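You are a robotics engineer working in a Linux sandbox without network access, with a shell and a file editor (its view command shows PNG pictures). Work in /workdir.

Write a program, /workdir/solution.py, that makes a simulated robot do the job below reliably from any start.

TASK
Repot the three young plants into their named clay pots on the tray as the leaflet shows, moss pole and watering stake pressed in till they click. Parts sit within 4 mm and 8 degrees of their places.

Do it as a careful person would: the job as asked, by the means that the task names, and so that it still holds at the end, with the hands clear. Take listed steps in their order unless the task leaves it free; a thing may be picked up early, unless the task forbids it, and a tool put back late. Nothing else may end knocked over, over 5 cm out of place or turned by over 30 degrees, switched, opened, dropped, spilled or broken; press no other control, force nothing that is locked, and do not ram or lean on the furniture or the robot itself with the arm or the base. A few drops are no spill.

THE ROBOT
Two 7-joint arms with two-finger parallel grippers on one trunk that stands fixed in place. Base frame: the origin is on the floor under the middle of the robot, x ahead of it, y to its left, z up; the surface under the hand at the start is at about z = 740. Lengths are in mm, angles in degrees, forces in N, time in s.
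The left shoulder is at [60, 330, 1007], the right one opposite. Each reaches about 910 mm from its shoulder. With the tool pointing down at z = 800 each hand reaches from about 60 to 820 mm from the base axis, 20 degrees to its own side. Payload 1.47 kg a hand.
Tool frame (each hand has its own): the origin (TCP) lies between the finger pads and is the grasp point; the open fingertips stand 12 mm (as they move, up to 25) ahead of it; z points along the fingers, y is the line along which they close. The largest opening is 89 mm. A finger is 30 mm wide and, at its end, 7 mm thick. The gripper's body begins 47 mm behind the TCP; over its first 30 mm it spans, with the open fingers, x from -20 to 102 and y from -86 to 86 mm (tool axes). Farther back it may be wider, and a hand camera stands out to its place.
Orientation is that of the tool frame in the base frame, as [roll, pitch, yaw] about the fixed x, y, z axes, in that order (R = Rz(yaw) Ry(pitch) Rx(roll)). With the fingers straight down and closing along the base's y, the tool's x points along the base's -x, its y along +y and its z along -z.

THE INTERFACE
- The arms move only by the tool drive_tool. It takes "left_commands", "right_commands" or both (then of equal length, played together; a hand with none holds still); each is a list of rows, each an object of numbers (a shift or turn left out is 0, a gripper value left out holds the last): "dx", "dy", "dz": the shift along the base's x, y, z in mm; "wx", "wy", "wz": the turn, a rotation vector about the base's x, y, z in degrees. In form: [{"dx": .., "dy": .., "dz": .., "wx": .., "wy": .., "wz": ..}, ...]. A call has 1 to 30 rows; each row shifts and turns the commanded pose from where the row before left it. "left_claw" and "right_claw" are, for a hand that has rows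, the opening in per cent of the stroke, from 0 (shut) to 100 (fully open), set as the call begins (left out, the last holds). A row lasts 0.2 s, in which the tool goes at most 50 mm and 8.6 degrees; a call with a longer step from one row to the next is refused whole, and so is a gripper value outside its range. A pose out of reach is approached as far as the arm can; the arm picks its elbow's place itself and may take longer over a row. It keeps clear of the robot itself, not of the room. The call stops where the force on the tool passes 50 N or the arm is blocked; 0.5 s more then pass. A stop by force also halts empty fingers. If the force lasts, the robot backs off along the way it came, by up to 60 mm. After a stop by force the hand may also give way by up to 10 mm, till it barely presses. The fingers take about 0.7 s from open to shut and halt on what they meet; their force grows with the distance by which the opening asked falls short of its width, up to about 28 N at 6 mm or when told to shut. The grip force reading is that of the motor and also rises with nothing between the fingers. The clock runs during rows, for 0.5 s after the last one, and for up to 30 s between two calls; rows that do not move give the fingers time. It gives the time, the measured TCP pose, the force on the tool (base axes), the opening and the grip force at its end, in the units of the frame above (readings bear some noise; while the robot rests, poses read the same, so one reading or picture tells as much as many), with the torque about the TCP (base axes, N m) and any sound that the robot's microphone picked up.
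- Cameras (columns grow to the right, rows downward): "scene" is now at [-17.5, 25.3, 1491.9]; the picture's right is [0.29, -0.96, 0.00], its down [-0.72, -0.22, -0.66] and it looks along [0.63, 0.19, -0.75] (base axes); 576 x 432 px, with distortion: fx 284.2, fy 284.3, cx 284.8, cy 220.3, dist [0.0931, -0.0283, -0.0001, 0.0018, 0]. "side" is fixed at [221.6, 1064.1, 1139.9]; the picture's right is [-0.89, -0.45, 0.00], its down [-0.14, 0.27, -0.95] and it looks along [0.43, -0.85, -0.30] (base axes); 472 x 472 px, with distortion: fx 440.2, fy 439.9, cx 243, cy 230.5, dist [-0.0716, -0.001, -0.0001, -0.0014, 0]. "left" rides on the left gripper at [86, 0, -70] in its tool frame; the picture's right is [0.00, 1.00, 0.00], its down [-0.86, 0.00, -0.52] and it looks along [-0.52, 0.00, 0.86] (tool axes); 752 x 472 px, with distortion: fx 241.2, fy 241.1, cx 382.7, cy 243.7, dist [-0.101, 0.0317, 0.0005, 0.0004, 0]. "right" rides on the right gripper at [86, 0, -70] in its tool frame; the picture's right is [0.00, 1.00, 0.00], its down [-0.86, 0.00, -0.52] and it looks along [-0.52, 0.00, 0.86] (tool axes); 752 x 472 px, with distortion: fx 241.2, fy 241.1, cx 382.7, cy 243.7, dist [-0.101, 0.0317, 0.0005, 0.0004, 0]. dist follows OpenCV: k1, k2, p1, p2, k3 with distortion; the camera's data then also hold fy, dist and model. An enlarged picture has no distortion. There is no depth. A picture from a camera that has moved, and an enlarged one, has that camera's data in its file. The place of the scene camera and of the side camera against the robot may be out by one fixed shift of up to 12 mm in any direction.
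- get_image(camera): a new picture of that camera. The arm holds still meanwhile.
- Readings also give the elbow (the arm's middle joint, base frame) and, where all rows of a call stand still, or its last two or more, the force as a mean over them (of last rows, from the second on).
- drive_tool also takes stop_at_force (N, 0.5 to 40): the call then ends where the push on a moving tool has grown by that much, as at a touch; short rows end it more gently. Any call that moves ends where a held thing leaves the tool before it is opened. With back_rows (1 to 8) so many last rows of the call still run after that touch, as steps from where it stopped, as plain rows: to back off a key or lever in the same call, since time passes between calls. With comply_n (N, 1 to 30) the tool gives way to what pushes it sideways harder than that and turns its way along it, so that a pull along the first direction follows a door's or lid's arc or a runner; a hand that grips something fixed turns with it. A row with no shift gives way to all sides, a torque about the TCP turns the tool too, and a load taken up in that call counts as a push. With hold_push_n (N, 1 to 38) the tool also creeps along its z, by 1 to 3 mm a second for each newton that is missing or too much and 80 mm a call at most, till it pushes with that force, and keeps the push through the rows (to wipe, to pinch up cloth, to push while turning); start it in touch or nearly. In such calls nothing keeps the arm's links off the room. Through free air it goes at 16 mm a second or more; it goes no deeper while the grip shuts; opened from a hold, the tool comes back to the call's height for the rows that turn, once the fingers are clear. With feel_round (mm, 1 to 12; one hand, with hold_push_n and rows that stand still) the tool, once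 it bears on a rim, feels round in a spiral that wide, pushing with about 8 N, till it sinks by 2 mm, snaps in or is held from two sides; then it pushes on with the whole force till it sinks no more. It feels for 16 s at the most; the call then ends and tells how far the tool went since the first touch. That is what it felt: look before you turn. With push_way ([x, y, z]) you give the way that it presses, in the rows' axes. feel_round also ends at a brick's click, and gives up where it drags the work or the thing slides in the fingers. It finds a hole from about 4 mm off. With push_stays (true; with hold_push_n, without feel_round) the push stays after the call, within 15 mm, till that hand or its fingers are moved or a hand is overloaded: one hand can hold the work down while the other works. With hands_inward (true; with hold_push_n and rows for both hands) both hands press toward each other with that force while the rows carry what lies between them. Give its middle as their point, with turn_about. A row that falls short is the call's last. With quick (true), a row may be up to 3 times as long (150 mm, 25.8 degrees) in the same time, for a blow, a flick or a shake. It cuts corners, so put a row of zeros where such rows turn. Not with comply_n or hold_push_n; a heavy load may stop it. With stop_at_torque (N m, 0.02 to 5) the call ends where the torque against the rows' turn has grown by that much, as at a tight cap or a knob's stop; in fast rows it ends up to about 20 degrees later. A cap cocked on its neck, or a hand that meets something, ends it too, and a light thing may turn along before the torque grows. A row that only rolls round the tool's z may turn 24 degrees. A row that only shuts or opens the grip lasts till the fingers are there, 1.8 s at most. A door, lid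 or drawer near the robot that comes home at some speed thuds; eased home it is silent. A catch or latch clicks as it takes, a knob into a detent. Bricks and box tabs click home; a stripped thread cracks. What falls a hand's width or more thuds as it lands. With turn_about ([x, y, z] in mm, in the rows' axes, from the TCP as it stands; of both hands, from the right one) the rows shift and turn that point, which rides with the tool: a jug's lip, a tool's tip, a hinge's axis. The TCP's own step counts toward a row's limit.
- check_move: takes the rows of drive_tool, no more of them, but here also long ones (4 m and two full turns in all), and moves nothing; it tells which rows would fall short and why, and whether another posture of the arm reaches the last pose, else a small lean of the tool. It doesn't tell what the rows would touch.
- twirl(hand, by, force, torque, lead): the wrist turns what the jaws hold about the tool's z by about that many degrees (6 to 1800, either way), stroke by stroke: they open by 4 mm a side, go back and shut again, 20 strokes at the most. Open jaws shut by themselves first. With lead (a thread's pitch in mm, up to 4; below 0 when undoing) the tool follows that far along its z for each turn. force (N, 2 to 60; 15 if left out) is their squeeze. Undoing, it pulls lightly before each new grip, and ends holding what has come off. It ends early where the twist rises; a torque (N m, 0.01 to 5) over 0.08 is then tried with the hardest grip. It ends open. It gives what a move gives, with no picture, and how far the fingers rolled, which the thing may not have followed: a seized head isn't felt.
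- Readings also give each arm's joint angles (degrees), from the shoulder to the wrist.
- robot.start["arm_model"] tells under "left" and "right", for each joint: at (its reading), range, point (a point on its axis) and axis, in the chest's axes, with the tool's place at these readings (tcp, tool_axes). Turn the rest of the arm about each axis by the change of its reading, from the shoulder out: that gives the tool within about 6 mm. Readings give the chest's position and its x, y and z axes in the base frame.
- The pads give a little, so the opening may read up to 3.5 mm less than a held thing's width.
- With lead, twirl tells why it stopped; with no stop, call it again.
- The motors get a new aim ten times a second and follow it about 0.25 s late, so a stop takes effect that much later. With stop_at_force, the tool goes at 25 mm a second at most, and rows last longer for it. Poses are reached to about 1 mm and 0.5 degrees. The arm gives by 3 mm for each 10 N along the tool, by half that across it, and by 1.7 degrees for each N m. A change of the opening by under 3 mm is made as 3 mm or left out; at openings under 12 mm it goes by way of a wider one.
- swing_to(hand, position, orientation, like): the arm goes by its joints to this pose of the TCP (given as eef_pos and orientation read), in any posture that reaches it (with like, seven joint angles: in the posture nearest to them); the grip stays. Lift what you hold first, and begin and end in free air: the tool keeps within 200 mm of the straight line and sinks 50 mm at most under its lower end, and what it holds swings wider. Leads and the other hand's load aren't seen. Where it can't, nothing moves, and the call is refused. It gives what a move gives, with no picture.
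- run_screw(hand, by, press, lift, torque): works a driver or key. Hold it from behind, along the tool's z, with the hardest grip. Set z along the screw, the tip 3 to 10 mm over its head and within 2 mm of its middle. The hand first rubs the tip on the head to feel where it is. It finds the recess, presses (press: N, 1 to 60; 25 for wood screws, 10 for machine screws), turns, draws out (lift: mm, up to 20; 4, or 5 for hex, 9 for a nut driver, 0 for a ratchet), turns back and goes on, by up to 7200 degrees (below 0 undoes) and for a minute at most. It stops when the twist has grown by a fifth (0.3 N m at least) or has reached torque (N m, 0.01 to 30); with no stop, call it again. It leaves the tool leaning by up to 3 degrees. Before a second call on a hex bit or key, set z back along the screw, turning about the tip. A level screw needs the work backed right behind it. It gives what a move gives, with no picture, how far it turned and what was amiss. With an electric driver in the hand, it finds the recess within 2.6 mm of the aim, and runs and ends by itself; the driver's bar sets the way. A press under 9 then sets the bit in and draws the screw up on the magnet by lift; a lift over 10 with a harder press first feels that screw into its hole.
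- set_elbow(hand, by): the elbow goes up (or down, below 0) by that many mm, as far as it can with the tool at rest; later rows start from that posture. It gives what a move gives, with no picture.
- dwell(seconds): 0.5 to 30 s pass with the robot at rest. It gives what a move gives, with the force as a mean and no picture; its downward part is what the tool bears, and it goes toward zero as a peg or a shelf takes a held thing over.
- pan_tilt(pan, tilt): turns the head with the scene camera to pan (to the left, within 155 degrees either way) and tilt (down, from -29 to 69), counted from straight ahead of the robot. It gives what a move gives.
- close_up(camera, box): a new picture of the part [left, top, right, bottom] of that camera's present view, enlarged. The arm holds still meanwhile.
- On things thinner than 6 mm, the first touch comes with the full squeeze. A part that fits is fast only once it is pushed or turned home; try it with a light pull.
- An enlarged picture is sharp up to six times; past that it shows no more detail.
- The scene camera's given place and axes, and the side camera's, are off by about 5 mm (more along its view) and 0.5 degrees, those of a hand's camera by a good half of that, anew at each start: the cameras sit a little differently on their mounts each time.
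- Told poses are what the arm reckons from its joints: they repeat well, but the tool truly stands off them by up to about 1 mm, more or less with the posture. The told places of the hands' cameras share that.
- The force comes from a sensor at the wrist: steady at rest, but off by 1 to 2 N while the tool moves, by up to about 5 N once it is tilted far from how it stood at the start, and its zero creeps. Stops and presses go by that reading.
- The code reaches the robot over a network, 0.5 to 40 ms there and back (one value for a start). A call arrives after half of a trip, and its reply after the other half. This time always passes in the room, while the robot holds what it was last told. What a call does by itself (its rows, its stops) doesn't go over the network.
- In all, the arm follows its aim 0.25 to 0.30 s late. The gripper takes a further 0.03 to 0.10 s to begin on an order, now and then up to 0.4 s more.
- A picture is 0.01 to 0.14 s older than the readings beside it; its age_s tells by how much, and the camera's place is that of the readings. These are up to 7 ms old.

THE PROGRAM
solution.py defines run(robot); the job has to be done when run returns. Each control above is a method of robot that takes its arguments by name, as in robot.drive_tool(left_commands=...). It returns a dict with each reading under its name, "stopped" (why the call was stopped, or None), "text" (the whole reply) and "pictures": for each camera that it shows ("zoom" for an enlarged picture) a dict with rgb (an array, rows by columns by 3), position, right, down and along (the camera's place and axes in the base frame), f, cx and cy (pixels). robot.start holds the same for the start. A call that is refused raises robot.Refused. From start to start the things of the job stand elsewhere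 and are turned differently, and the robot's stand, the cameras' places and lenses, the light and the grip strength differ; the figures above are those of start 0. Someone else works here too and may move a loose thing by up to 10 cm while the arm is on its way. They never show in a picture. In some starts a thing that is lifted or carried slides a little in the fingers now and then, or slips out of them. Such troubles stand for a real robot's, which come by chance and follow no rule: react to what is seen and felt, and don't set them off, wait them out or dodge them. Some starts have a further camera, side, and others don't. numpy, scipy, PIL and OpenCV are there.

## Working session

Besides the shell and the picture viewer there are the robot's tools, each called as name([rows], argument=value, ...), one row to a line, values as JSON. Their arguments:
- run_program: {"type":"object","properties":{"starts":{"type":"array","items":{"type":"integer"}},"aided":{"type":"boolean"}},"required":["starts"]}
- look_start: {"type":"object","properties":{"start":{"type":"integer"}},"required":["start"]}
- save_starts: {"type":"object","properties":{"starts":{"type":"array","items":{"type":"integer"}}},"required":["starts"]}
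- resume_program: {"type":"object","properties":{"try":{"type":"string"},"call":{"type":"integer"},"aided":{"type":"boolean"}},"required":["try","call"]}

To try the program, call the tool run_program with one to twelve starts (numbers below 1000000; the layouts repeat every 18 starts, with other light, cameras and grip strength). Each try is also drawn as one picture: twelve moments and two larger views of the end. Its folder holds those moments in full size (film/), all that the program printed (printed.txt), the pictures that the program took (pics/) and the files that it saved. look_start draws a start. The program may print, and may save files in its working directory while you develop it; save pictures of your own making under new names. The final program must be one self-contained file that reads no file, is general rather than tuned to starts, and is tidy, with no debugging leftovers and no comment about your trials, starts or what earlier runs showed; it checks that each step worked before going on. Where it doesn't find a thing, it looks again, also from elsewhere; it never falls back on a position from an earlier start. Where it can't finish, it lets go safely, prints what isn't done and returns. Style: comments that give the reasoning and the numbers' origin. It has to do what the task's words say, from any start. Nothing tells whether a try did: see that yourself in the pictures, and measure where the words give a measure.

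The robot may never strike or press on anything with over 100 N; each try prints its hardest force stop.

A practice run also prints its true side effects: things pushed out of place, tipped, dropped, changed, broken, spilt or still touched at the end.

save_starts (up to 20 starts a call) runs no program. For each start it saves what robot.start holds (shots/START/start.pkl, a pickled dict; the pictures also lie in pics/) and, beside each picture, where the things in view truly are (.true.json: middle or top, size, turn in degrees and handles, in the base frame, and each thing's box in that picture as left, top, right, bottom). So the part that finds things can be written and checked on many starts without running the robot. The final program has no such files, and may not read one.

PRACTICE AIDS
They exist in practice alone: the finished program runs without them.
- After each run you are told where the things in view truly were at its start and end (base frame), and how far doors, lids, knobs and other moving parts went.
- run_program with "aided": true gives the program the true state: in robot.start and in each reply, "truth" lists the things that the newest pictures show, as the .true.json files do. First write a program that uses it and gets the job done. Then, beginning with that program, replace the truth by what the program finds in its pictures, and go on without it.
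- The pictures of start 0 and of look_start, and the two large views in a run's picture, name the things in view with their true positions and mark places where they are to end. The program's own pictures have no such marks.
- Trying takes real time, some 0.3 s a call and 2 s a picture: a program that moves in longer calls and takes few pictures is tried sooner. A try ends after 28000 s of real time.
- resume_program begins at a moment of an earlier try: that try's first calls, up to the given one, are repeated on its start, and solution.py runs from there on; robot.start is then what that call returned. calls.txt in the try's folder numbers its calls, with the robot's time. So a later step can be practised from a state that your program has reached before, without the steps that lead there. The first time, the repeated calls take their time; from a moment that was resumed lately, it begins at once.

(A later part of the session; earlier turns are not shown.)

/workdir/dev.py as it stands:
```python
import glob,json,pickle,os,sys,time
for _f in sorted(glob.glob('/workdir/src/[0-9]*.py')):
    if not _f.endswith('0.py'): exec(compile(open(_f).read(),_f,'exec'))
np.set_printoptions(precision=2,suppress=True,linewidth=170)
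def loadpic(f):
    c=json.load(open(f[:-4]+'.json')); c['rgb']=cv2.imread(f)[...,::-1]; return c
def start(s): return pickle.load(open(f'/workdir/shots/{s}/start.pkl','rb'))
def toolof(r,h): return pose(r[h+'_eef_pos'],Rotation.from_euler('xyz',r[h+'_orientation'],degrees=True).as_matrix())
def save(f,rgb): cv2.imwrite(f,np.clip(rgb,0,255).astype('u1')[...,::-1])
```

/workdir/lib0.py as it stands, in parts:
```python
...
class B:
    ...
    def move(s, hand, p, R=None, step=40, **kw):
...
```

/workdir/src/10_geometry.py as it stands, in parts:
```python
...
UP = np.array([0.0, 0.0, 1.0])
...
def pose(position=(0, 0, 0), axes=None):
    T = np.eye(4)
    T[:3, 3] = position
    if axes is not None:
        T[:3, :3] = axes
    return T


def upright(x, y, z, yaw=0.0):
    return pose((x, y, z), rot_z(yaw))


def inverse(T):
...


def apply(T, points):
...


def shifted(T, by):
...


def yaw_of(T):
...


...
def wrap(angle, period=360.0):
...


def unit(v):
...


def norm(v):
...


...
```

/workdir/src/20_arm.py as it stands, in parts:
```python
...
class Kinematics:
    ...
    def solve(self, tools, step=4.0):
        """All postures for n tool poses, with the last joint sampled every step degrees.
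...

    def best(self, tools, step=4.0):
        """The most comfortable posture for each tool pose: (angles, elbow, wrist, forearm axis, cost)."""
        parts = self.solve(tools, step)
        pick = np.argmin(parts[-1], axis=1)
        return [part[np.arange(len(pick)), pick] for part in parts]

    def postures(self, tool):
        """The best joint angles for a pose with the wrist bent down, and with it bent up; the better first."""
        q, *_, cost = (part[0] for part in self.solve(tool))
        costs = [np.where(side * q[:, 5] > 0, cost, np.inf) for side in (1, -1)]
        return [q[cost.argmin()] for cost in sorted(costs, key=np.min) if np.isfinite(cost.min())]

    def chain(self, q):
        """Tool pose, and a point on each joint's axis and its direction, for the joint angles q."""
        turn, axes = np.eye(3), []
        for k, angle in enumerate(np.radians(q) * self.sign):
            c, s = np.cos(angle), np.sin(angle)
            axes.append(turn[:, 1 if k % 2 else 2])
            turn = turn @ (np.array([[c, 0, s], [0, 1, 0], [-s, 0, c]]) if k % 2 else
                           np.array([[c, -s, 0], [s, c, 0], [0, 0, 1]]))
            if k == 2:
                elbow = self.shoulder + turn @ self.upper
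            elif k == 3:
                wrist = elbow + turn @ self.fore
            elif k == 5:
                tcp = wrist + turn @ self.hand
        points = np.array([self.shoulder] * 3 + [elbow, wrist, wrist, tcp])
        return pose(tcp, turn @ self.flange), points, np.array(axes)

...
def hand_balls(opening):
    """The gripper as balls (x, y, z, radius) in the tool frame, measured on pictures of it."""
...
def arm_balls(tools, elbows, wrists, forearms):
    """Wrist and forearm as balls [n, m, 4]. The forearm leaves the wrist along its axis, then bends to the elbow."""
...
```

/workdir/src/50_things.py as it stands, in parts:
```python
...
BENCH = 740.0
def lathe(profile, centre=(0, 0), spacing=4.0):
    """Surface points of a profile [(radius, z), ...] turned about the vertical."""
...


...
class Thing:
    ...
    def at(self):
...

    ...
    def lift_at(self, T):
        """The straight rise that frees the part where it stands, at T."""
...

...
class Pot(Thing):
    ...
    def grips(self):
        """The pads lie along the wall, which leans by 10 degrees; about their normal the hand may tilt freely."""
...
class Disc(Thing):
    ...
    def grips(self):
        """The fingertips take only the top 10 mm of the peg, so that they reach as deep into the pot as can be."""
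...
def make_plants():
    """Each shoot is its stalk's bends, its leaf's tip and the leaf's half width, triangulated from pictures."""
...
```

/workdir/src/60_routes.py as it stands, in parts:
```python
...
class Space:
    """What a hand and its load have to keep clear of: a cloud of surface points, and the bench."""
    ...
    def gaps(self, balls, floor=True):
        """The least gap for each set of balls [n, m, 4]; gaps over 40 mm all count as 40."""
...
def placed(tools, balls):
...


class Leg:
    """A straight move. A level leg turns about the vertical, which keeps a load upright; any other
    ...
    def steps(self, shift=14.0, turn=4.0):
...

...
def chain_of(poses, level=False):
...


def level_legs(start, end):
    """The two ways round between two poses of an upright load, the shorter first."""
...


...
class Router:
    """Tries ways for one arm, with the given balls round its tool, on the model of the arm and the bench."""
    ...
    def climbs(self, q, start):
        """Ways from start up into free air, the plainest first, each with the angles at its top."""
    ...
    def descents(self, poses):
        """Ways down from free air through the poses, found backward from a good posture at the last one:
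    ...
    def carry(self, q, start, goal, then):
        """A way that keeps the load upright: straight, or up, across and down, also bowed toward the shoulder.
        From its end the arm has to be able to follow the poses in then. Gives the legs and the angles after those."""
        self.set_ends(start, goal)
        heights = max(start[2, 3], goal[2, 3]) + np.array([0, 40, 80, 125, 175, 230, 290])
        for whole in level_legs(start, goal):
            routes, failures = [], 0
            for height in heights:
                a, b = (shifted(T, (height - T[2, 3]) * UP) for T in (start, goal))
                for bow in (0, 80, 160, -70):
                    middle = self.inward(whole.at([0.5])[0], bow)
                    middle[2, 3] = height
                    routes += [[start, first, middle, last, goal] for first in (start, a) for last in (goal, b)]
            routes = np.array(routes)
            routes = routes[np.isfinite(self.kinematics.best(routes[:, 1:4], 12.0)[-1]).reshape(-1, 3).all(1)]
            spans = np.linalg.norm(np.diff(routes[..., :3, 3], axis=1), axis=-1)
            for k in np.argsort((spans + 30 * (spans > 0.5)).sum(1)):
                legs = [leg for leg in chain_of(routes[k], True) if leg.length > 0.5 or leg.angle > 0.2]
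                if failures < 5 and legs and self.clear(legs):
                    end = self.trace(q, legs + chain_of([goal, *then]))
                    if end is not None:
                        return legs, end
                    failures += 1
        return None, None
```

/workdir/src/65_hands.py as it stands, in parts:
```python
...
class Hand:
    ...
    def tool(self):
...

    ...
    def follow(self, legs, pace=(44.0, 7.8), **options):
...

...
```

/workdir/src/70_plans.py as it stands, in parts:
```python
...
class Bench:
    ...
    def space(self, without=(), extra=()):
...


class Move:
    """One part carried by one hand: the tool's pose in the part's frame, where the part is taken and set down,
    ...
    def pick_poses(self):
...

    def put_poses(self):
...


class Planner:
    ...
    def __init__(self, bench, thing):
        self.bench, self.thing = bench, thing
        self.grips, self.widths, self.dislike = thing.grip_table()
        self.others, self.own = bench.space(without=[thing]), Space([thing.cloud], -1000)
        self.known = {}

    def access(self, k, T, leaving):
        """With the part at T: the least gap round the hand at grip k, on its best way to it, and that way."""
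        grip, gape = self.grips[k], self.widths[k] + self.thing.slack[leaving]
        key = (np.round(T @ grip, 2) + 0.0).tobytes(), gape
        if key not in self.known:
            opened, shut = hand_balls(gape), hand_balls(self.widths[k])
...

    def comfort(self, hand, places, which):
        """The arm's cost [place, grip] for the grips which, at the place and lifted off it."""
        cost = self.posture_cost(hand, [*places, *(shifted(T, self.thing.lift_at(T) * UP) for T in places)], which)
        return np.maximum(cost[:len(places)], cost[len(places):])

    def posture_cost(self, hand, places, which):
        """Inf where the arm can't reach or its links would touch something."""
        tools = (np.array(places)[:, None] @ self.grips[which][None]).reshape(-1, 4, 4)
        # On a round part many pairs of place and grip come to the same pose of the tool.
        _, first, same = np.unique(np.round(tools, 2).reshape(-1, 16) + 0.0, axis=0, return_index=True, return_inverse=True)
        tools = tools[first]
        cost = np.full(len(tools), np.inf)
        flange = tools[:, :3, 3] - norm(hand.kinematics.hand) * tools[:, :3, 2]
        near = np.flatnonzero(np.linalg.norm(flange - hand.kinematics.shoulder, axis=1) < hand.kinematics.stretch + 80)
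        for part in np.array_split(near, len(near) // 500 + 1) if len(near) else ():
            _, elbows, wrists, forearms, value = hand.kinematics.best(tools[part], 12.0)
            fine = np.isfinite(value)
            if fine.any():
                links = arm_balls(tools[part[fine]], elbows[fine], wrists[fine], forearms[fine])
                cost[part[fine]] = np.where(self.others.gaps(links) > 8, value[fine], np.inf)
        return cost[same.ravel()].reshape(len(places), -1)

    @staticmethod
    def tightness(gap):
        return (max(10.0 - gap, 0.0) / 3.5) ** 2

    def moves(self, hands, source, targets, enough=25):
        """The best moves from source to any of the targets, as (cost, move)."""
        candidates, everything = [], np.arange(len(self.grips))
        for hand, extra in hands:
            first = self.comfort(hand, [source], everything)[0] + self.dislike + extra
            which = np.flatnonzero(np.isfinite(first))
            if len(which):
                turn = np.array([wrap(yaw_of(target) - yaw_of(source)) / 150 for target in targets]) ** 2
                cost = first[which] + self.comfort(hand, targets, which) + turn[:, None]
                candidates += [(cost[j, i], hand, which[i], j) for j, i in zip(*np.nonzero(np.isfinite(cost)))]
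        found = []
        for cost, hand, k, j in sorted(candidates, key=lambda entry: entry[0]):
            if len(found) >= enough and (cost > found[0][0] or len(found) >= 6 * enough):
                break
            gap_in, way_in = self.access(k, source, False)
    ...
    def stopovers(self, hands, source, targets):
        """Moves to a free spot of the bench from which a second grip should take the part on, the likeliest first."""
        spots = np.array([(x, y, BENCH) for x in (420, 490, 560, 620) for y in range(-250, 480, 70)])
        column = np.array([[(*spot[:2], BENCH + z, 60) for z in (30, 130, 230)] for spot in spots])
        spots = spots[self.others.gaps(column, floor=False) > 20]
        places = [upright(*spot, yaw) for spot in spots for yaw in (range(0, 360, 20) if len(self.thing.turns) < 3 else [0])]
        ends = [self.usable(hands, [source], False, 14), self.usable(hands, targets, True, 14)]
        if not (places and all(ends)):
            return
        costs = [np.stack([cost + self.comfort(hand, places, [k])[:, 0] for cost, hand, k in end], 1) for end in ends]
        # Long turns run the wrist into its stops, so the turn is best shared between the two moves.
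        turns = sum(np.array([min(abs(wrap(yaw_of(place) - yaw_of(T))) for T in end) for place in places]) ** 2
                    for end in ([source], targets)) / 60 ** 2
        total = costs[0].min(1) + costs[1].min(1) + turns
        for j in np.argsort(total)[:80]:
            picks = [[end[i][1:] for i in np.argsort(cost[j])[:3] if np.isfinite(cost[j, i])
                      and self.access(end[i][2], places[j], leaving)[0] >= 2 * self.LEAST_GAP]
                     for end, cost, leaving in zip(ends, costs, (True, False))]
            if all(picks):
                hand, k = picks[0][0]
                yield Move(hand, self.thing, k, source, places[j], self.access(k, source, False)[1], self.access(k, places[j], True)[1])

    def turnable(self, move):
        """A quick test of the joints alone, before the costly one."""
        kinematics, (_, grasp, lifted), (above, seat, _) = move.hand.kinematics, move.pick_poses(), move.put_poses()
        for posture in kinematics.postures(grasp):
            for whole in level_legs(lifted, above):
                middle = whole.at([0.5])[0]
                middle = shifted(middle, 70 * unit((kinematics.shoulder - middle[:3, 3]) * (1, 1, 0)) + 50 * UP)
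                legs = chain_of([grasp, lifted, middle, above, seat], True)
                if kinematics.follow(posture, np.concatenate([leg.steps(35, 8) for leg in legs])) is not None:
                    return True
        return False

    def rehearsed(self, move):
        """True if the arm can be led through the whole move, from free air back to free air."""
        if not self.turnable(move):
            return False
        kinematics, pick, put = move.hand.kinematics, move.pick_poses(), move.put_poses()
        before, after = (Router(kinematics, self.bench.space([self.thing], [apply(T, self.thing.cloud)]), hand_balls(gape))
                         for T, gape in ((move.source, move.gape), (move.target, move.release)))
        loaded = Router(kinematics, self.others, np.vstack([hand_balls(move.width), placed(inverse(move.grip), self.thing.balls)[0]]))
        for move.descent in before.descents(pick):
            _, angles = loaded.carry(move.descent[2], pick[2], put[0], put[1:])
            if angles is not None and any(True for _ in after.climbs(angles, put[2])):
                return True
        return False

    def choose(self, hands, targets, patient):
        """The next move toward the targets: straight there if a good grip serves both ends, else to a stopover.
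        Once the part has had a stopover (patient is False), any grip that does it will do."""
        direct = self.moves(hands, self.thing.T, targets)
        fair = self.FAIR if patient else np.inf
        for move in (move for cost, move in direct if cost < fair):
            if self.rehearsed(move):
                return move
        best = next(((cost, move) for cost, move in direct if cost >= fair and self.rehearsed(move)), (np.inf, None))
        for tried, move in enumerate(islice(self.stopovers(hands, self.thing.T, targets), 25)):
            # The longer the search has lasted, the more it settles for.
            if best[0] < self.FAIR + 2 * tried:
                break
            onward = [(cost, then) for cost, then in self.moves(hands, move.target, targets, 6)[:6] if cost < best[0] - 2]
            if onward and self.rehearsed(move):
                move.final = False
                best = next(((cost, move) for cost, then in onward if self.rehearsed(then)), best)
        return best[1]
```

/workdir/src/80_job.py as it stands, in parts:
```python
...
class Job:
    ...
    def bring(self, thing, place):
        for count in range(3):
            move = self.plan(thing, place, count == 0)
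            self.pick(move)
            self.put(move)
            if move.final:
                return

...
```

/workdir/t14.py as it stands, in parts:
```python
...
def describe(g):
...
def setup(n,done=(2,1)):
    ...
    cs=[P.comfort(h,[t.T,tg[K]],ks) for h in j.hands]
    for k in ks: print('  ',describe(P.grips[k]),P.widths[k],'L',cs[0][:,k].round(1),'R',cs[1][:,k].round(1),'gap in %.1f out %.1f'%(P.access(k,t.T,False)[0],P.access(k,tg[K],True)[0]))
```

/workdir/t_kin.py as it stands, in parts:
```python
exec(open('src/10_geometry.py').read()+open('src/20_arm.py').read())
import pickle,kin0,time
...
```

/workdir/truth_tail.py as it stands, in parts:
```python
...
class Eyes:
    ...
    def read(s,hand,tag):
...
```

```bash
cd /workdir && sed -i 's/>= 2 \* self.LEAST_GAP\]/>= self.LEAST_GAP]/' src/70_plans.py && cat > t17.py <<'E'
from t14 import *
K=int(sys.argv[1])
def why(self,move):
        if not self.turnable(move): return 'joints'
        kinematics, pick, put = move.hand.kinematics, move.pick_poses(), move.put_poses()
        before, after = (Router(kinematics, self.bench.space([self.thing], [apply(T, self.thing.cloud)]), hand_balls(gape))
                         for T, gape in ((move.source, move.gape), (move.target, move.release)))
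        loaded = Router(kinematics, self.others, np.vstack([hand_balls(move.width), placed(inverse(move.grip), self.thing.balls)[0]]))
        r='descent'
        for move.descent in before.descents(pick):
            _, angles = loaded.carry(move.descent[2], pick[2], put[0], put[1:])
            r='carry' if angles is None else 'climb'
            if angles is not None and any(True for _ in after.climbs(angles, put[2])):
                return 'ok'
        return r
for n in map(int,sys.argv[2:]):
    j,b,tg=setup(n,[k for k in (2,1,0) if k>K]); t=b.plants[K]; P=Planner(b,t); hands=[(h,0) for h in j.hands]
    print('layout',n,'src',t.at,round(yaw_of(t.T)),'tgt',tg[K][:3,3],round(yaw_of(tg[K])))
    D=lambda m:m.hand.name[0]+describe(m.grip)
    print(' direct',[(round(c),D(m),why(P,m)) for c,m in P.moves(hands,t.T,[tg[K]])[:5]])
    for m in islice(P.stopovers(hands,t.T,[tg[K]]),6):
        print('  ',D(m),m.target[:2,3],round(yaw_of(m.target)),why(P,m),[(round(c),D(q),why(P,q)) for c,q in P.moves(hands,m.target,[tg[K]],6)[:3]])
E
python3 t17.py 0 2 3 6; python3 t17.py 1 1
```

```text
layout 2 src [811.2  -91.84 748.  ] 5 tgt [707. 341. 757.] -90
 direct []
   r51/87 [560. 380.] -20 joints [(9, 'l51/87', 'joints'), (11, 'l2/84', 'carry')]
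   r51/87 [490. 310.] -40 joints [(9, 'l128/84', 'ok'), (11, 'l2/84', 'carry')]
   r51/87 [560. 240.] -40 joints [(9, 'l51/87', 'joints'), (11, 'l2/84', 'carry')]
   r51/87 [560. 310.] -40 joints [(9, 'l51/87', 'joints'), (11, 'l2/84', 'carry')]
   r51/87 [490. 240.] -40 joints [(9, 'l51/87', 'joints'), (11, 'l2/84', 'carry')]
   r51/87 [490. 380.] -20 joints [(9, 'l51/87', 'joints'), (12, 'l2/84', 'joints')]
layout 3 src [ 748.48 -222.81  748.  ] -3 tgt [741.07 234.81 757.  ] -93
 direct []
   r51/87 [560. 310.] -40 joints [(6, 'l128/84', 'ok'), (9, 'l51/87', 'carry'), (9, 'r128/84', 'joints')]
   r51/87 [560. 240.] -40 carry [(8, 'l51/87', 'carry'), (12, 'l2/84', 'carry')]
   r51/87 [560. 170.] -60 joints [(6, 'l128/84', 'ok'), (9, 'r128/84', 'ok')]
   r51/87 [490. 310.] -40 joints [(7, 'l128/84', 'ok'), (9, 'r128/84', 'carry'), (13, 'l2/84', 'carry')]
   r51/87 [560. 380.] -20 joints [(6, 'l128/84', 'descent'), (8, 'l51/87', 'carry'), (13, 'l2/84', 'carry')]
   r51/87 [560. 100.] -60 carry [(8, 'l51/87', 'carry')]
layout 6 src [ 681.04 -162.85  748.  ] 6 tgt [708. 268. 757.] -90
 direct []
   r51/87 [560. 240.] -40 carry [(8, 'l51/87', 'joints'), (10, 'l2/84', 'ok')]
   r51/87 [560. 310.] -40 joints [(9, 'l51/87', 'joints'), (10, 'l2/84', 'ok')]
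   r51/87 [560. 380.] -20 joints [(8, 'l51/87', 'carry'), (11, 'l2/84', 'ok')]
   r51/87 [490. 240.] -40 carry [(9, 'l51/87', 'joints'), (11, 'l2/84', 'carry')]
   r51/87 [560. 100.] -60 carry [(8, 'l51/87', 'joints')]
   r51/87 [490. 380.] -20 joints [(7, 'l128/84', 'ok'), (9, 'l51/87', 'joints'), (11, 'r128/84', 'joints')]
layout 1 src [ 688.26 -275.6   748.  ] 24 tgt [728.  67. 757.] -89
 direct []
   r-60/40 [ 420. -110.] -40 ok [(4, 'l0/75', 'joints'), (4, 'l0/60', 'joints'), (5, 'r105/85', 'ok')]
   r-60/40 [ 420. -180.] -40 ok [(4, 'l0/75', 'joints'), (4, 'l0/60', 'joints'), (9, 'r90/85', 'descent')]
   r-60/40 [ 420. -250.] -40 ok [(3, 'l0/75', 'joints'), (4, 'l0/60', 'joints'), (10, 'r90/85', 'ok')]
   r-60/40 [420. -40.] -20 ok [(4, 'l60/85', 'joints'), (4, 'l0/75', 'joints'), (4, 'l0/60', 'joints')]
   r-60/40 [ 420. -110.] -20 ok [(4, 'l0/75', 'joints'), (5, 'l0/60', 'joints'), (7, 'l75/85', 'joints')]
   r-60/40 [ 420. -180.] -20 ok [(4, 'l0/75', 'joints'), (5, 'l0/60', 'joints'), (6, 'r75/85', 'joints')]
```

```bash
cd /workdir && cat > t18.py <<'E'
from t14 import *
j,b,tg=setup(2,[2,1]); t=b.plants[0]; P=Planner(b,t); L,R=j.hands
print(R.kinematics.limits.T)
def show(h,k,A,B):
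    g=P.grips[k]; a,c=shifted(A@g,105*UP),shifted(B@g,105*UP)
    print(h.name,describe(g))
    for s in np.linspace(0,1,6):
        T=Leg(a,c,True).at([s])[0]; q,*_,cost=(p[0] for p in h.kinematics.solve(T))
        o=''
        for side in(1,-1):
            cs=np.where(side*q[:,5]>0,cost,np.inf); o+='  %s %.1f'%(q[cs.argmin()].round(),cs.min()) if np.isfinite(cs.min()) else '  -'
        print('  ',T[:3,3].round(),o)
    for q in h.kinematics.postures(a):
        print('  follow',q.round())
        for T in Leg(a,c,True).steps(50,10):
            r=h.kinematics.follow(q,Leg(h.kinematics.chain(q)[0],T).steps())
            if r is None: print('     fail'); break
            q=r[0][-1]; print('     ',q.round())
show(R,2,t.T,upright(560,240,740,-40))
show(R,2,t.T,upright(560,30,740,-40))
show(L,2,upright(560,240,740,-40),tg[0])
E
python3 t18.py
```

```text
[[-175. -116. -175.   -3. -175.  -95. -175.]
 [ 175.  118.  175.  181.  175.  178.  175.]]
right 51/87
   [ 810. -114.  964.]   [   9.   47.   -7.   80.  116.   61. -124.] 0.0  -
   [757. -46. 962.]   [  18.   36.   -4.   97.  135.   50. -140.] 0.0  [  6.  58.   2.  81. -50. -56.  36.] 0.0
   [703.  22. 961.]   [  26.   30.    0.  104.  162.   43. -160.] 2.1  [ 22.  49.   0. 102. -19. -59.  16.] 0.0
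   [650.  89. 959.]   -  [ 38.  48.   2. 105.  11. -61.   0.] 0.0
   [597. 157. 957.]   [  19.   36.   35.  107. -147.   59.  148.] 0.5  [ 53.  53.   3.  94.  41. -62. -16.] 0.1
   [543. 225. 956.]   [  50.   39.   14.   96. -123.   65.  144.] 0.2  [ 67.  67.   1.  62.  69. -63. -40.] 0.3
  follow [   9.   47.   -7.   80.  116.   61. -124.]
      [  13.   40.   -4.   91.  125.   54. -133.]
      [  17.   35.   -2.   98.  138.   49. -142.]
      [  22.   32.   -0.  102.  152.   45. -153.]
      [  28.   30.    0.  105.  168.   43. -165.]
     fail
right 51/87
   [ 810. -114.  964.]   [   9.   47.   -7.   80.  116.   61. -124.] 0.0  -
   [757. -88. 962.]   [   9.   34.    1.   99.  130.   52. -140.] 0.0  [  5.  58.  -2.  81. -53. -61.  40.] 0.0
   [703. -62. 961.]   [  24.   25.   -7.  113.  152.   50. -152.] 0.7  [  8.  46.   6. 108. -30. -62.  16.] 0.0
   [650. -37. 959.]   -  [ 18.  40.   7. 122.  -6. -69.   4.] 0.4
   [597. -11. 957.]   [ -85.  -29.  118.  128. -160.   45. -160.] 2.5  [ 58.  40. -23. 129.  20. -70.  16.] 0.6
   [543.  15. 956.]   [ -18.   29.   67.  137. -147.   76.  148.] 0.7  [ 80.  43. -30. 129.  46. -64.  12.] 0.5
  follow [   9.   47.   -7.   80.  116.   61. -124.]
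      [  12.   36.   -4.   97.  128.   55. -136.]
      [  16.   28.   -2.  109.  144.   50. -149.]
      [  22.   22.   -1.  118.  163.   48. -162.]
     fail
left 51/87
   [543. 225. 956.]   [ -82.    9.  110.  155. -138.   71.  148.] 0.5  [ 77.  40. -43. 151.  48. -68.  12.] 1.0
   [572. 249. 959.]   [  64.   -5.  -50.  153. -161.   59.  160.] 2.0  [ 63.  40. -47. 152.  21. -77.  20.] 2.0
   [600. 273. 963.]   -  [-13.  31.  18. 146.  -5. -82. -16.] 2.2
   [628. 297. 966.]   [  72.   20.  -77.  143.  156.   65. -156.] 1.5  [-44.  39.  39. 140. -29. -69. -24.] 0.8
   [657. 320. 969.]   [  50.   25.  -65.  134.  140.   75. -148.] 0.7  [-41.  41.  26. 125. -53. -64.  -4.] 0.3
   [685. 344. 973.]   [  10.   23.  -30.  121.  121.   76. -148.] 0.4  [-44.  50.  25. 103. -77. -60.  16.] 0.3
  follow [ -82.    9.  110.  155. -138.   71.  148.]
      [ -90.   13.  103.  153. -162.   62.  152.]
     fail
  follow [ 77.  40. -43. 151.  48. -68.  12.]
      [ 65.  42. -49. 152.  21. -77.  22.]
      [ 51.  45. -53. 146.  -2. -85.  28.]
      [ 38.  50. -55. 134. -19. -91.  33.]
      [ 25.  55. -53. 118. -32. -95.  37.]
     fail
```

```bash
cd /workdir && python3 - <<'E'
p='src/20_arm.py'; s=open(p).read()
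old=s[s.index("    def best(self, tools, step=4.0):"):s.index("    def chain(self, q):")]
new='''    def best(self, tools, step=4.0):
        """For each tool pose the most comfortable posture with the wrist bent down, and with it bent up (rows can't
        get from one to the other): angles, elbow, wrist, forearm axis and cost, each [n, 2, .]."""
        parts = self.solve(tools, step)
        costs = np.where(parts[0][:, None, :, 5] * np.array([[1], [-1]]) > 0, parts[-1][:, None], np.inf)
        return [part[np.arange(len(costs))[:, None], costs.argmin(-1)] for part in parts[:-1]] + [costs.min(-1)]

    def postures(self, tool):
        """Those of the two postures for a pose that exist, the better first."""
        q, *_, cost = (part[0] for part in self.best(tool))
        return [q[k] for k in np.argsort(cost) if np.isfinite(cost[k])]

'''
s=s.replace(old,new); open(p,'w').write(s)
p='src/60_routes.py'; s=open(p).read()
s=s.replace("""            routes = routes[np.isfinite(self.kinematics.best(routes[:, 1:4], 12.0)[-1]).reshape(-1, 3).all(1)]""",
"""            routes = routes[np.isfinite(self.kinematics.best(routes[:, 1:4], 12.0)[-1][:, int(q[5] < 0)]).reshape(-1, 3).all(1)]""")
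open(p,'w').write(s)
p='src/70_plans.py'; s=open(p).read()
old=s[s.index("    def comfort(self, hand, places, which):"):s.index("    def turnable(self, move):")]
new='''    def comfort(self, hand, places, which):
        """For [place, grip of which, bend of the wrist]: the arm's cost there or lifted off it, and joints 5 and 7."""
        low, high = np.split(self.postures(hand, [*places, *(shifted(T, self.thing.lift_at(T) * UP) for T in places)], which), 2)
        low[..., 0] = np.maximum(low[..., 0], high[..., 0])
        return low

    def postures(self, hand, places, which):
        """The cost is inf where the arm can't reach or its links would touch something."""
        tools = (np.array(places)[:, None] @ self.grips[which][None]).reshape(-1, 4, 4)
        # On a round part many pairs of place and grip come to the same pose of the tool.
        _, first, same = np.unique(np.round(tools, 2).reshape(-1, 16) + 0.0, axis=0, return_index=True, return_inverse=True)
        tools = tools[first]
        table = np.tile([np.inf, 0, 0], (len(tools), 2, 1))
        flange = tools[:, :3, 3] - norm(hand.kinematics.hand) * tools[:, :3, 2]
        near = np.flatnonzero(np.linalg.norm(flange - hand.kinematics.shoulder, axis=1) < hand.kinematics.stretch + 80)
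        for part in np.array_split(near, len(near) // 500 + 1) if len(near) else ():
            q, elbows, wrists, forearms, cost = hand.kinematics.best(tools[part], 12.0)
            fine = np.nonzero(np.isfinite(cost))
            if len(fine[0]):
                links = arm_balls(tools[part[fine[0]]], elbows[fine], wrists[fine], forearms[fine])
                cost[fine] = np.where(self.others.gaps(links) > 8, cost[fine], np.inf)
            table[part] = np.stack([cost, q[..., 4], q[..., 6]], -1)
        return table[same.ravel()].reshape(len(places), -1, 2, 3)

    @staticmethod
    def effort(a, b):
        """The cost of going between two entries of comfort. A wrist that has to turn far runs into its stops."""
        return (a[..., 0] + b[..., 0] + np.sum(((a[..., 1:] - b[..., 1:]) / 130) ** 4, -1)).min(-1)

    @staticmethod
    def tightness(gap):
        return (max(10.0 - gap, 0.0) / 3.5) ** 2

    def moves(self, hands, source, targets, enough=25):
        """The best moves from source to any of the targets, as (cost, move)."""
        candidates, everything = [], np.arange(len(self.grips))
        for hand, extra in hands:
            first = self.comfort(hand, [source], everything)[0]
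            which = np.flatnonzero(np.isfinite(first[..., 0]).any(1))
            if len(which):
                turn = np.array([wrap(yaw_of(target) - yaw_of(source)) / 150 for target in targets]) ** 2
                cost = self.effort(first[which], self.comfort(hand, targets, which)) + self.dislike[which] + extra + turn[:, None]
                candidates += [(cost[j, i], hand, which[i], j) for j, i in zip(*np.nonzero(np.isfinite(cost)))]
        found = []
        for cost, hand, k, j in sorted(candidates, key=lambda entry: entry[0]):
            if len(found) >= enough and (cost > found[0][0] or len(found) >= 6 * enough):
                break
            gap_in, way_in = self.access(k, source, False)
            if gap_in >= self.LEAST_GAP:
                gap_out, way_out = self.access(k, targets[j], True)
                if gap_out >= self.LEAST_GAP:
                    move = Move(hand, self.thing, k, source, targets[j], way_in, way_out)
                    found.append((cost + self.tightness(gap_in) + self.tightness(gap_out), move))
                    found.sort(key=lambda entry: entry[0])
        return found

    def usable(self, hands, places, leaving, count):
        """The count best grips at any of the places, as (cost of the grip, hand, k, its entry of comfort)."""
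        candidates, found = [], []
        for hand, extra in hands:
            table = self.comfort(hand, places, np.arange(len(self.grips)))
            cost = table[..., 0].min(-1) + self.dislike + extra
            candidates += [(cost[j, k], hand, k, j, table[j, k]) for j, k in zip(*np.nonzero(np.isfinite(cost)))]
        for cost, hand, k, j, entry in sorted(candidates, key=lambda entry: entry[0]):
            gap, _ = self.access(k, places[j], leaving)
            if gap >= self.LEAST_GAP and not any(other[1:3] == (hand, k) for other in found):
                found.append((cost - entry[:, 0].min() + self.tightness(gap), hand, k, entry))
            if len(found) == count:
                break
        return found

    def stopovers(self, hands, source, targets):
        """Moves to a free spot of the bench from which a second grip should take the part on, the likeliest first."""
        spots = np.array([(x, y, BENCH) for x in (420, 490, 560, 630, 700) for y in range(-250, 620, 70)])
        column = np.array([[(*spot[:2], BENCH + z, 60) for z in (30, 130, 230)] for spot in spots])
        spots = spots[self.others.gaps(column, floor=False) > 20]
        places = [upright(*spot, yaw) for spot in spots for yaw in (range(0, 360, 20) if len(self.thing.turns) < 3 else [0])]
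        ends = [self.usable(hands, [source], False, 14), self.usable(hands, targets, True, 14)]
        if not (places and all(ends)):
            return
        costs = [np.stack([cost + self.effort(entry, self.comfort(hand, places, [k])[:, 0]) for cost, hand, k, entry in end], 1)
                 for end in ends]
        distance = sum(np.array([norm(place[:3, 3] - T[:3, 3]) for place in places]) for T in (source, targets[0]))
        for j in np.argsort(costs[0].min(1) + costs[1].min(1) + distance / 400)[:80]:
            picks = [[end[i][1:3] for i in np.argsort(cost[j])[:3] if np.isfinite(cost[j, i])
                      and self.access(end[i][2], places[j], leaving)[0] >= self.LEAST_GAP]
                     for end, cost, leaving in zip(ends, costs, (True, False))]
            if all(picks):
                hand, k = picks[0][0]
                yield Move(hand, self.thing, k, source, places[j], self.access(k, source, False)[1], self.access(k, places[j], True)[1])

'''
s=s.replace(old,new); open(p,'w').write(s)
p='t14.py'; s=open(p).read()
s=s.replace("cs[0][:,k].round(1)","cs[0][:,k,:,0].round(1).tolist()").replace("cs[1][:,k].round(1)","cs[1][:,k,:,0].round(1).tolist()"); open(p,'w').write(s)
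E
python3 t17.py 0 2 3 6 0 7; python3 t17.py 1 1
```

```text
layout 2 src [811.2  -91.84 748.  ] 5 tgt [707. 341. 757.] -90
 direct []
   r51/87 [490. 240.] 20 ok [(17, 'l51/87', 'joints'), (42, 'l2/84', 'joints')]
   r51/87 [420. 380.] 40 ok [(18, 'l51/87', 'joints'), (43, 'l2/84', 'joints')]
   r51/87 [420. 240.] 20 ok [(18, 'l51/87', 'joints'), (42, 'l2/84', 'joints')]
   r51/87 [420. 170.] 20 ok [(22, 'l51/87', 'joints'), (41, 'l2/84', 'joints')]
   r51/87 [490. 450.] 20 ok [(48, 'l51/87', 'joints')]
   r51/87 [420. -40.] 60 ok [(29, 'l2/84', 'joints')]
layout 3 src [ 748.48 -222.81  748.  ] -3 tgt [741.07 234.81 757.  ] -93
 direct []
   r51/87 [420. 450.] 40 ok [(9, 'l128/84', 'descent'), (38, 'l51/87', 'carry')]
   r51/87 [420. 380.] 40 ok [(17, 'l51/87', 'carry'), (38, 'l2/84', 'joints')]
   r51/87 [420. 240.] 20 ok [(17, 'l51/87', 'joints'), (37, 'l2/84', 'joints')]
   r51/87 [420. 310.] 20 ok [(38, 'l51/87', 'carry')]
   r51/87 [560. 310.] 20 ok [(14, 'l51/87', 'joints'), (34, 'l2/84', 'joints')]
   r51/87 [560. 380.] 20 ok [(14, 'l51/87', 'carry'), (38, 'l2/84', 'joints')]
layout 6 src [ 681.04 -162.85  748.  ] 6 tgt [708. 268. 757.] -90
 direct []
   r51/87 [420. 450.] 40 ok [(9, 'l128/84', 'descent'), (42, 'l51/87', 'joints')]
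   r51/87 [560. 380.] 20 ok [(14, 'l51/87', 'joints'), (42, 'l2/84', 'joints')]
   r51/87 [490. 450.] 20 ok [(52, 'l51/87', 'carry')]
   r51/87 [490. 310.] 20 ok [(15, 'l51/87', 'joints'), (41, 'l2/84', 'joints')]
   r51/87 [420. 380.] 40 ok [(17, 'l51/87', 'joints'), (41, 'l2/84', 'joints')]
   r51/87 [490. 380.] 40 ok [(19, 'l51/87', 'joints'), (40, 'l2/84', 'joints')]
layout 0 src [ 792.38 -131.11  748.  ] -15 tgt [724. 366. 757.] -90
 direct []
   r51/87 [420. -40.] 60 ok [(29, 'l2/84', 'joints')]
   r51/87 [ 490. -180.] -20 climb [(28, 'l51/87', 'joints'), (32, 'l2/84', 'joints')]
   r51/87 [ 490. -180.] 0 ok [(30, 'l2/84', 'joints')]
   r51/87 [420. -40.] 40 ok [(32, 'l2/84', 'joints')]
   r51/87 [420. -40.] 20 ok [(31, 'l2/84', 'joints')]
   r51/87 [ 420. -110.] 0 climb [(32, 'l2/84', 'joints'), (35, 'l51/87', 'joints')]
layout 7 src [ 828.93 -202.04  748.  ] 13 tgt [731.36 229.98 757.  ] -91
 direct []
layout 1 src [ 688.26 -275.6   748.  ] 24 tgt [728.  67. 757.] -89
 direct []
   r-90/40 [ 420. -180.] -80 ok [(4, 'l0/75', 'ok'), (5, 'l0/60', 'ok'), (6, 'l45/75', 'ok')]
   r-60/40 [ 420. -110.] -80 ok [(4, 'l0/75', 'ok'), (4, 'l0/60', 'ok'), (6, 'l45/75', 'ok')]
   r-60/40 [ 420. -250.] -80 ok [(3, 'l60/85', 'carry'), (4, 'l0/75', 'ok'), (4, 'l0/60', 'ok')]
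   r-90/40 [ 420. -250.] -120 ok [(5, 'l105/85', 'ok'), (6, 'l45/75', 'ok'), (8, 'l90/85', 'ok')]
   r-60/40 [420. -40.] -80 carry [(4, 'l0/75', 'ok'), (5, 'l0/60', 'ok'), (6, 'r75/85', 'descent')]
   r-90/40 [ 420. -110.] -120 ok [(5, 'l105/85', 'ok'), (5, 'l60/85', 'ok'), (5, 'r60/85', 'ok')]
```

```bash
cd /workdir && python3 - <<'E'
p='src/70_plans.py'; s=open(p).read()
old=s[s.index("    def stopovers(self, hands, source, targets):"):s.index("    def rehearsed(self, move):")]
new='''    def on_spots(self, hand, k):
        """The entries of comfort for grip k at every free spot."""
        if (hand, k) not in self.known:
            self.known[hand, k] = self.comfort(hand, self.spots, [k])[:, 0]
        return self.known[hand, k]

    def stopovers(self, hands, source, targets, stops):
        """Moves to a free spot from which the part should reach a target with stops - 1 further stopovers,
        as (cost of the whole chain, move), the cheapest first."""
        starts, ends = self.usable(hands, [source], False, 14), self.usable(hands, targets, True, 14)
        if not (self.spots and starts and ends):
            return
        first, last = (np.array([cost + self.effort(entry, self.on_spots(hand, k)) for cost, hand, k, entry in grips])
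                       for grips in (starts, ends))
        rest = last.min(0)
        if stops > 1:
            tables = [self.on_spots(hand, k) for hand, _ in hands for k in range(0, len(self.grips), len(self.grips) // 8 + 1)]
            near = np.argsort(rest)[:60]
            rest = np.min([(self.effort(table[:, None], table[None, near]) + rest[near]).min(1) for table in tables], 0)
        way = sum(np.array([norm(spot[:3, 3] - T[:3, 3]) for spot in self.spots]) for T in (source, targets[0]))
        total = first.min(0) + rest + way / 400
        for j in np.argsort(total)[:80]:
            for i in np.argsort(first[:, j])[:3]:
                _, hand, k, _ = starts[i]
                gap, way_out = self.access(k, self.spots[j], True)
                if np.isfinite(first[i, j] + rest[j]) and gap >= self.LEAST_GAP:
                    yield total[j], Move(hand, self.thing, k, source, self.spots[j], self.access(k, source, False)[1], way_out)
                    break

    def turnable(self, move):
        """A quick test of the joints alone, before the costly one."""
        kinematics, (_, grasp, lifted), (above, seat, _) = move.hand.kinematics, move.pick_poses(), move.put_poses()
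        for posture in kinematics.postures(grasp):
            for whole in level_legs(lifted, above):
                middle = whole.at([0.5])[0]
                for bow, rise in ((70, 50), (-30, 140)):
                    top = shifted(middle, bow * unit((kinematics.shoulder - middle[:3, 3]) * (1, 1, 0)) + rise * UP)
                    legs = chain_of([grasp, lifted, top, above, seat], True)
                    if kinematics.follow(posture, np.concatenate([leg.steps(35, 8) for leg in legs])) is not None:
                        return True
        return False

'''
s=s.replace(old,new)
old=s[s.index("    def choose(self, hands, targets, patient):"):]
new='''    def chain(self, hands, source, targets, stops, limit, tries):
        """The first move of a rehearsed chain with that many stopovers and a cost under limit, or None."""
        moves = self.stopovers(hands, source, targets, stops) if stops else self.moves(hands, source, targets, tries)
        for cost, move in islice(moves, tries):
            if cost < limit and self.rehearsed(move) and (not stops or self.chain(hands, move.target, targets, stops - 1, limit, 5)):
                move.final = not stops
                return move
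        return None

    def choose(self, hands, targets, patient):
        """The next move toward the targets. A stopover is better than a cramped grip, unless the part has had one."""
        for stops, limit in ((0, self.FAIR), (1, 2 * self.FAIR), (0, np.inf), (2, np.inf), (1, np.inf)) if patient else (
                (0, np.inf), (1, np.inf), (2, np.inf)):
            move = self.chain(hands, self.thing.T, targets, stops, limit, 25)
            if move:
                return move
        return None
'''
s=s.replace(old,new)
s=s.replace("""        self.known = {}

    def access""","""        self.known = {}
        grid = np.array([(x, y, BENCH) for x in (420, 490, 560, 630, 700) for y in range(-250, 620, 70)])
        columns = np.array([[(x, y, BENCH + z, 60) for z in (30, 130, 230)] for x, y, _ in grid])
        self.spots = [upright(*spot, yaw) for spot in grid[self.others.gaps(columns, floor=False) > 20]
                      for yaw in (range(0, 360, 20) if len(thing.turns) < 3 else [0])]

    def access""")
open(p,'w').write(s)
p='src/80_job.py'; s=open(p).read()
s=s.replace("for count in range(3):","for count in range(4):"); open(p,'w').write(s)
E
cat > t19.py <<'E'
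from t14 import *
K=int(sys.argv[1])
for n in map(int,sys.argv[2:]):
    j,b,tg=setup(n,[k for k in (2,1,0) if k>K]); t=b.plants[K]; hands=[(h,0) for h in j.hands]; t0=time.process_time()
    print('layout',n,t.at[:2].round(),round(yaw_of(t.T)),'->',tg[K][:2,3].round(),end=': ')
    for c in range(4):
        m=Planner(b,t).choose(hands,[tg[K]],c==0)
        if m is None: print('NONE',end=''); break
        print(m.hand.name[0]+describe(m.grip),'' if m.final else '%s %d'%(m.target[:2,3],round(yaw_of(m.target))),end='; '); t.T=m.target
        if m.final: break
    print(' cpu',round(time.process_time()-t0))
E
(OMP_NUM_THREADS=1 timeout 560 python3 -u t19.py 0 0 1 2 3 4 5 6 7 8 > o1 2>&1 & OMP_NUM_THREADS=1 timeout 560 python3 -u t19.py 0 9 10 11 12 13 14 15 16 17 > o2 2>&1; wait); cat o1 o2
```

```text
layout 0 [ 792. -131.] -15 -> [724. 366.]: r51/87 [ 420. -110.] 100; l-132/60 [560. 380.] -140; l51/87 ;  cpu 15
layout 1 [ 793. -228.] 24 -> [726. 202.]: r-48/60 [ 420. -110.] -40; r128/84 ;  cpu 3
layout 2 [811. -92.] 5 -> [707. 341.]: r51/87 [ 420. -180.] 100; l-132/60 [560. 240.] -160; l51/87 ;  cpu 13
layout 3 [ 748. -223.] -3 -> [741. 235.]: r51/87 [490. 100.] 20; l-48/60 [420. 100.] -40; l128/84 ;  cpu 74
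layout 4 [ 713. -173.] 12 -> [724. 288.]: r51/87 [560. 380.] 20; l-48/60 [560. 380.] -20; l2/84 ;  cpu 20
layout 5 [ 814. -155.] -21 -> [703. 378.]: r51/87 [420. -40.] 80; r-132/60 [420. 310.] 180; l51/87 ;  cpu 6
layout 6 [ 681. -163.] 6 -> [708. 268.]: r51/87 [560. 310.] 20; l-48/60 [560. 310.] -40; l2/84 ;  cpu 38
layout 7 [ 829. -202.] 13 -> [731. 230.]: NONE cpu 0
layout 8 [ 829. -274.] -20 -> [739. 284.]: r51/87 [ 490. -180.] 80; r-132/60 [420.  30.] 160; l128/84 ;  cpu 34
layout 9 [ 729. -204.] -4 -> [731. 290.]: r51/87 [560. 380.] 20; l-48/60 [560. 380.] -60; l128/84 ;  cpu 38
layout 10 [819. -58.] 1 -> [720. 365.]: r51/87 [ 420. -110.] 100; l-132/60 [420. -40.] 160; l128/84 ;  cpu 18
layout 11 [ 792. -224.] -4 -> [737. 207.]: r51/87 [560. 310.] 20; l-132/60 [420. 240.] -40; r128/84 ;  cpu 35
layout 12 [ 747. -105.] 8 -> [709. 322.]: r51/87 [420. 310.] 40; l-132/60 [420. 380.] 0; l128/84 ;  cpu 24
layout 13 [ 776. -175.] -2 -> [734. 276.]: r51/87 [ 420. -180.] 80; r-132/60 [420.  30.] 160; l128/84 ;  cpu 22
layout 14 [773. -81.] 20 -> [741. 362.]: r51/87 [ 420. -180.] 100; l-132/60 [420. -40.] 160; l128/84 ;  cpu 16
layout 15 [ 816. -165.] -25 -> [720. 365.]: r51/87 [ 420. -110.] 100; l-132/60 [420. -40.] 160; l128/84 ;  cpu 18
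layout 16 [ 766. -210.] 10 -> [724. 225.]: NONE cpu 0
layout 17 [ 744. -224.] -1 -> [739. 191.]: r51/87 [490. 450.] 20; l-48/60 [560. 450.] -60; l51/87 ;  cpu 50
```

```bash
cd /workdir && cat > t16.py <<'E'
from dev import *
rim=lathe([(44,60),(44,67),(47.5,67),(47.5,63)],spacing=2.0)
P=make_plants()[0]; Own=Space([P.cloud],-1000); Rm=Space([rim],-1000)
for az,lean in ((51,8),(40,8),(62,8),(129,8),(2,4.5),(20,5),(-51,5),(-35,5),(-70,2),(-90,0)):
  print('az',az)
  for tilt in ((60,65,70,75,80) if az>0 else (20,30,40,50,60,70)):
   res=[]
   for h in (92,95,98,101,104,108,112,118,124):
    for d in (6,9,12):
      P.holds=[((az,),tilt,180 if tilt>45 else 0,h,d,0,lean,0)]; T,w,_=next(P.grips())
      row=[]
      for s in (22,30):
        path=placed([T@pose((0,0,-z)) for z in (0,8,16,24,32,45,60)],hand_balls(w+s))
        row.append((Own.gaps(path).min(),Rm.gaps(path).min()))
      row=np.array(row); res.append((row.min()+.2*d,tilt,h,d,w,row.T.round(1).tolist()))
   for r in sorted(res,reverse=True)[:1]: print('  ',r[1:])
E
python3 t16.py
```

```text
az 51
   (60, 92, 9, 30, [[-1.9, -1.2], [8.5, 6.6]])
   (65, 92, 6, 29, [[-0.0, 2.6], [9.1, 7.3]])
   (70, 95, 6, 30, [[2.4, 4.6], [10.7, 9.4]])
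   (75, 98, 6, 31, [[4.1, 6.6], [12.7, 11.7]])
   (80, 101, 6, 31, [[5.8, 8.0], [15.2, 14.2]])
az 40
   (60, 95, 6, 28, [[1.0, 1.0], [11.6, 10.6]])
   (65, 98, 6, 29, [[3.5, 5.7], [13.6, 12.8]])
   (70, 101, 6, 31, [[6.2, 8.1], [15.6, 15.2]])
   (75, 101, 6, 30, [[8.3, 9.3], [15.5, 14.7]])
   (80, 104, 6, 31, [[10.6, 10.6], [17.9, 17.2]])
az 62
   (60, 124, 12, 43, [[-3.1, -3.1], [36.6, 37.0]])
   (65, 112, 9, 40, [[-2.3, -1.9], [25.8, 25.8]])
   (70, 92, 6, 32, [[0.2, 1.9], [9.7, 7.4]])
   (75, 95, 9, 33, [[1.8, 2.9], [11.0, 8.9]])
   (80, 98, 9, 34, [[3.7, 5.4], [13.0, 11.3]])
az 129
   (60, 95, 6, 31, [[-1.5, -1.0], [11.3, 10.6]])
   (65, 95, 6, 30, [[1.2, 1.2], [11.1, 10.0]])
   (70, 98, 6, 31, [[4.3, 4.3], [13.0, 12.2]])
   (75, 101, 6, 32, [[7.3, 7.3], [15.3, 14.6]])
   (80, 104, 6, 32, [[10.0, 10.2], [17.9, 17.2]])
az 2
   (60, 124, 12, 26, [[-3.0, -3.3], [38.4, 38.4]])
   (65, 92, 9, 21, [[0.3, 1.1], [12.0, 9.6]])
   (70, 95, 12, 22, [[2.0, 2.8], [13.0, 10.9]])
   (75, 98, 12, 22, [[3.2, 4.1], [15.4, 13.7]])
   (80, 98, 12, 22, [[6.0, 6.0], [15.7, 13.9]])
az 20
   (60, 118, 9, 31, [[5.0, 6.3], [33.3, 33.7]])
   (65, 118, 12, 31, [[5.6, 5.9], [31.8, 32.0]])
   (70, 112, 9, 30, [[7.4, 8.9], [27.0, 27.0]])
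   (75, 104, 9, 28, [[8.2, 8.2], [19.4, 18.9]])
   (80, 104, 9, 28, [[9.7, 9.7], [19.5, 18.8]])
az -51
   (20, 124, 9, 36, [[-3.2, -2.7], [40.0, 40.0]])
   (30, 118, 12, 36, [[-3.2, -2.9], [34.3, 35.5]])
   (40, 95, 9, 32, [[5.0, 5.0], [12.8, 13.1]])
   (50, 104, 6, 33, [[5.7, 4.9], [22.2, 22.7]])
   (60, 101, 9, 32, [[10.1, 10.4], [16.6, 16.7]])
   (70, 104, 12, 32, [[11.2, 9.8], [18.0, 18.0]])
az -35
   (20, 118, 6, 35, [[-4.3, -4.3], [40.0, 40.0]])
   (30, 118, 12, 35, [[-3.1, -3.2], [34.3, 35.4]])
   (40, 92, 6, 32, [[-1.6, -1.6], [11.8, 12.4]])
   (50, 101, 6, 32, [[-1.2, -1.3], [19.1, 19.7]])
   (60, 98, 12, 30, [[5.8, 6.3], [12.2, 12.1]])
   (70, 101, 12, 31, [[9.1, 7.6], [15.0, 15.0]])
az -70
   (20, 124, 12, 41, [[-3.0, -2.8], [40.0, 40.0]])
   (30, 98, 6, 34, [[4.5, 4.5], [21.8, 22.7]])
   (40, 101, 12, 35, [[11.2, 11.1], [18.8, 19.4]])
   (50, 108, 9, 37, [[10.9, 9.5], [26.8, 27.5]])
   (60, 104, 12, 36, [[11.1, 12.9], [20.5, 20.7]])
   (70, 104, 12, 36, [[11.2, 12.6], [20.3, 20.3]])
az -90
   (20, 118, 9, 42, [[1.0, 1.0], [40.0, 40.0]])
   (30, 108, 12, 39, [[11.2, 11.4], [29.9, 30.5]])
   (40, 104, 12, 38, [[11.4, 15.2], [24.9, 25.1]])
   (50, 108, 12, 39, [[11.1, 12.2], [27.8, 27.9]])
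   (60, 112, 9, 41, [[12.5, 16.0], [32.4, 32.6]])
   (70, 108, 9, 40, [[12.9, 17.2], [27.8, 27.6]])
```

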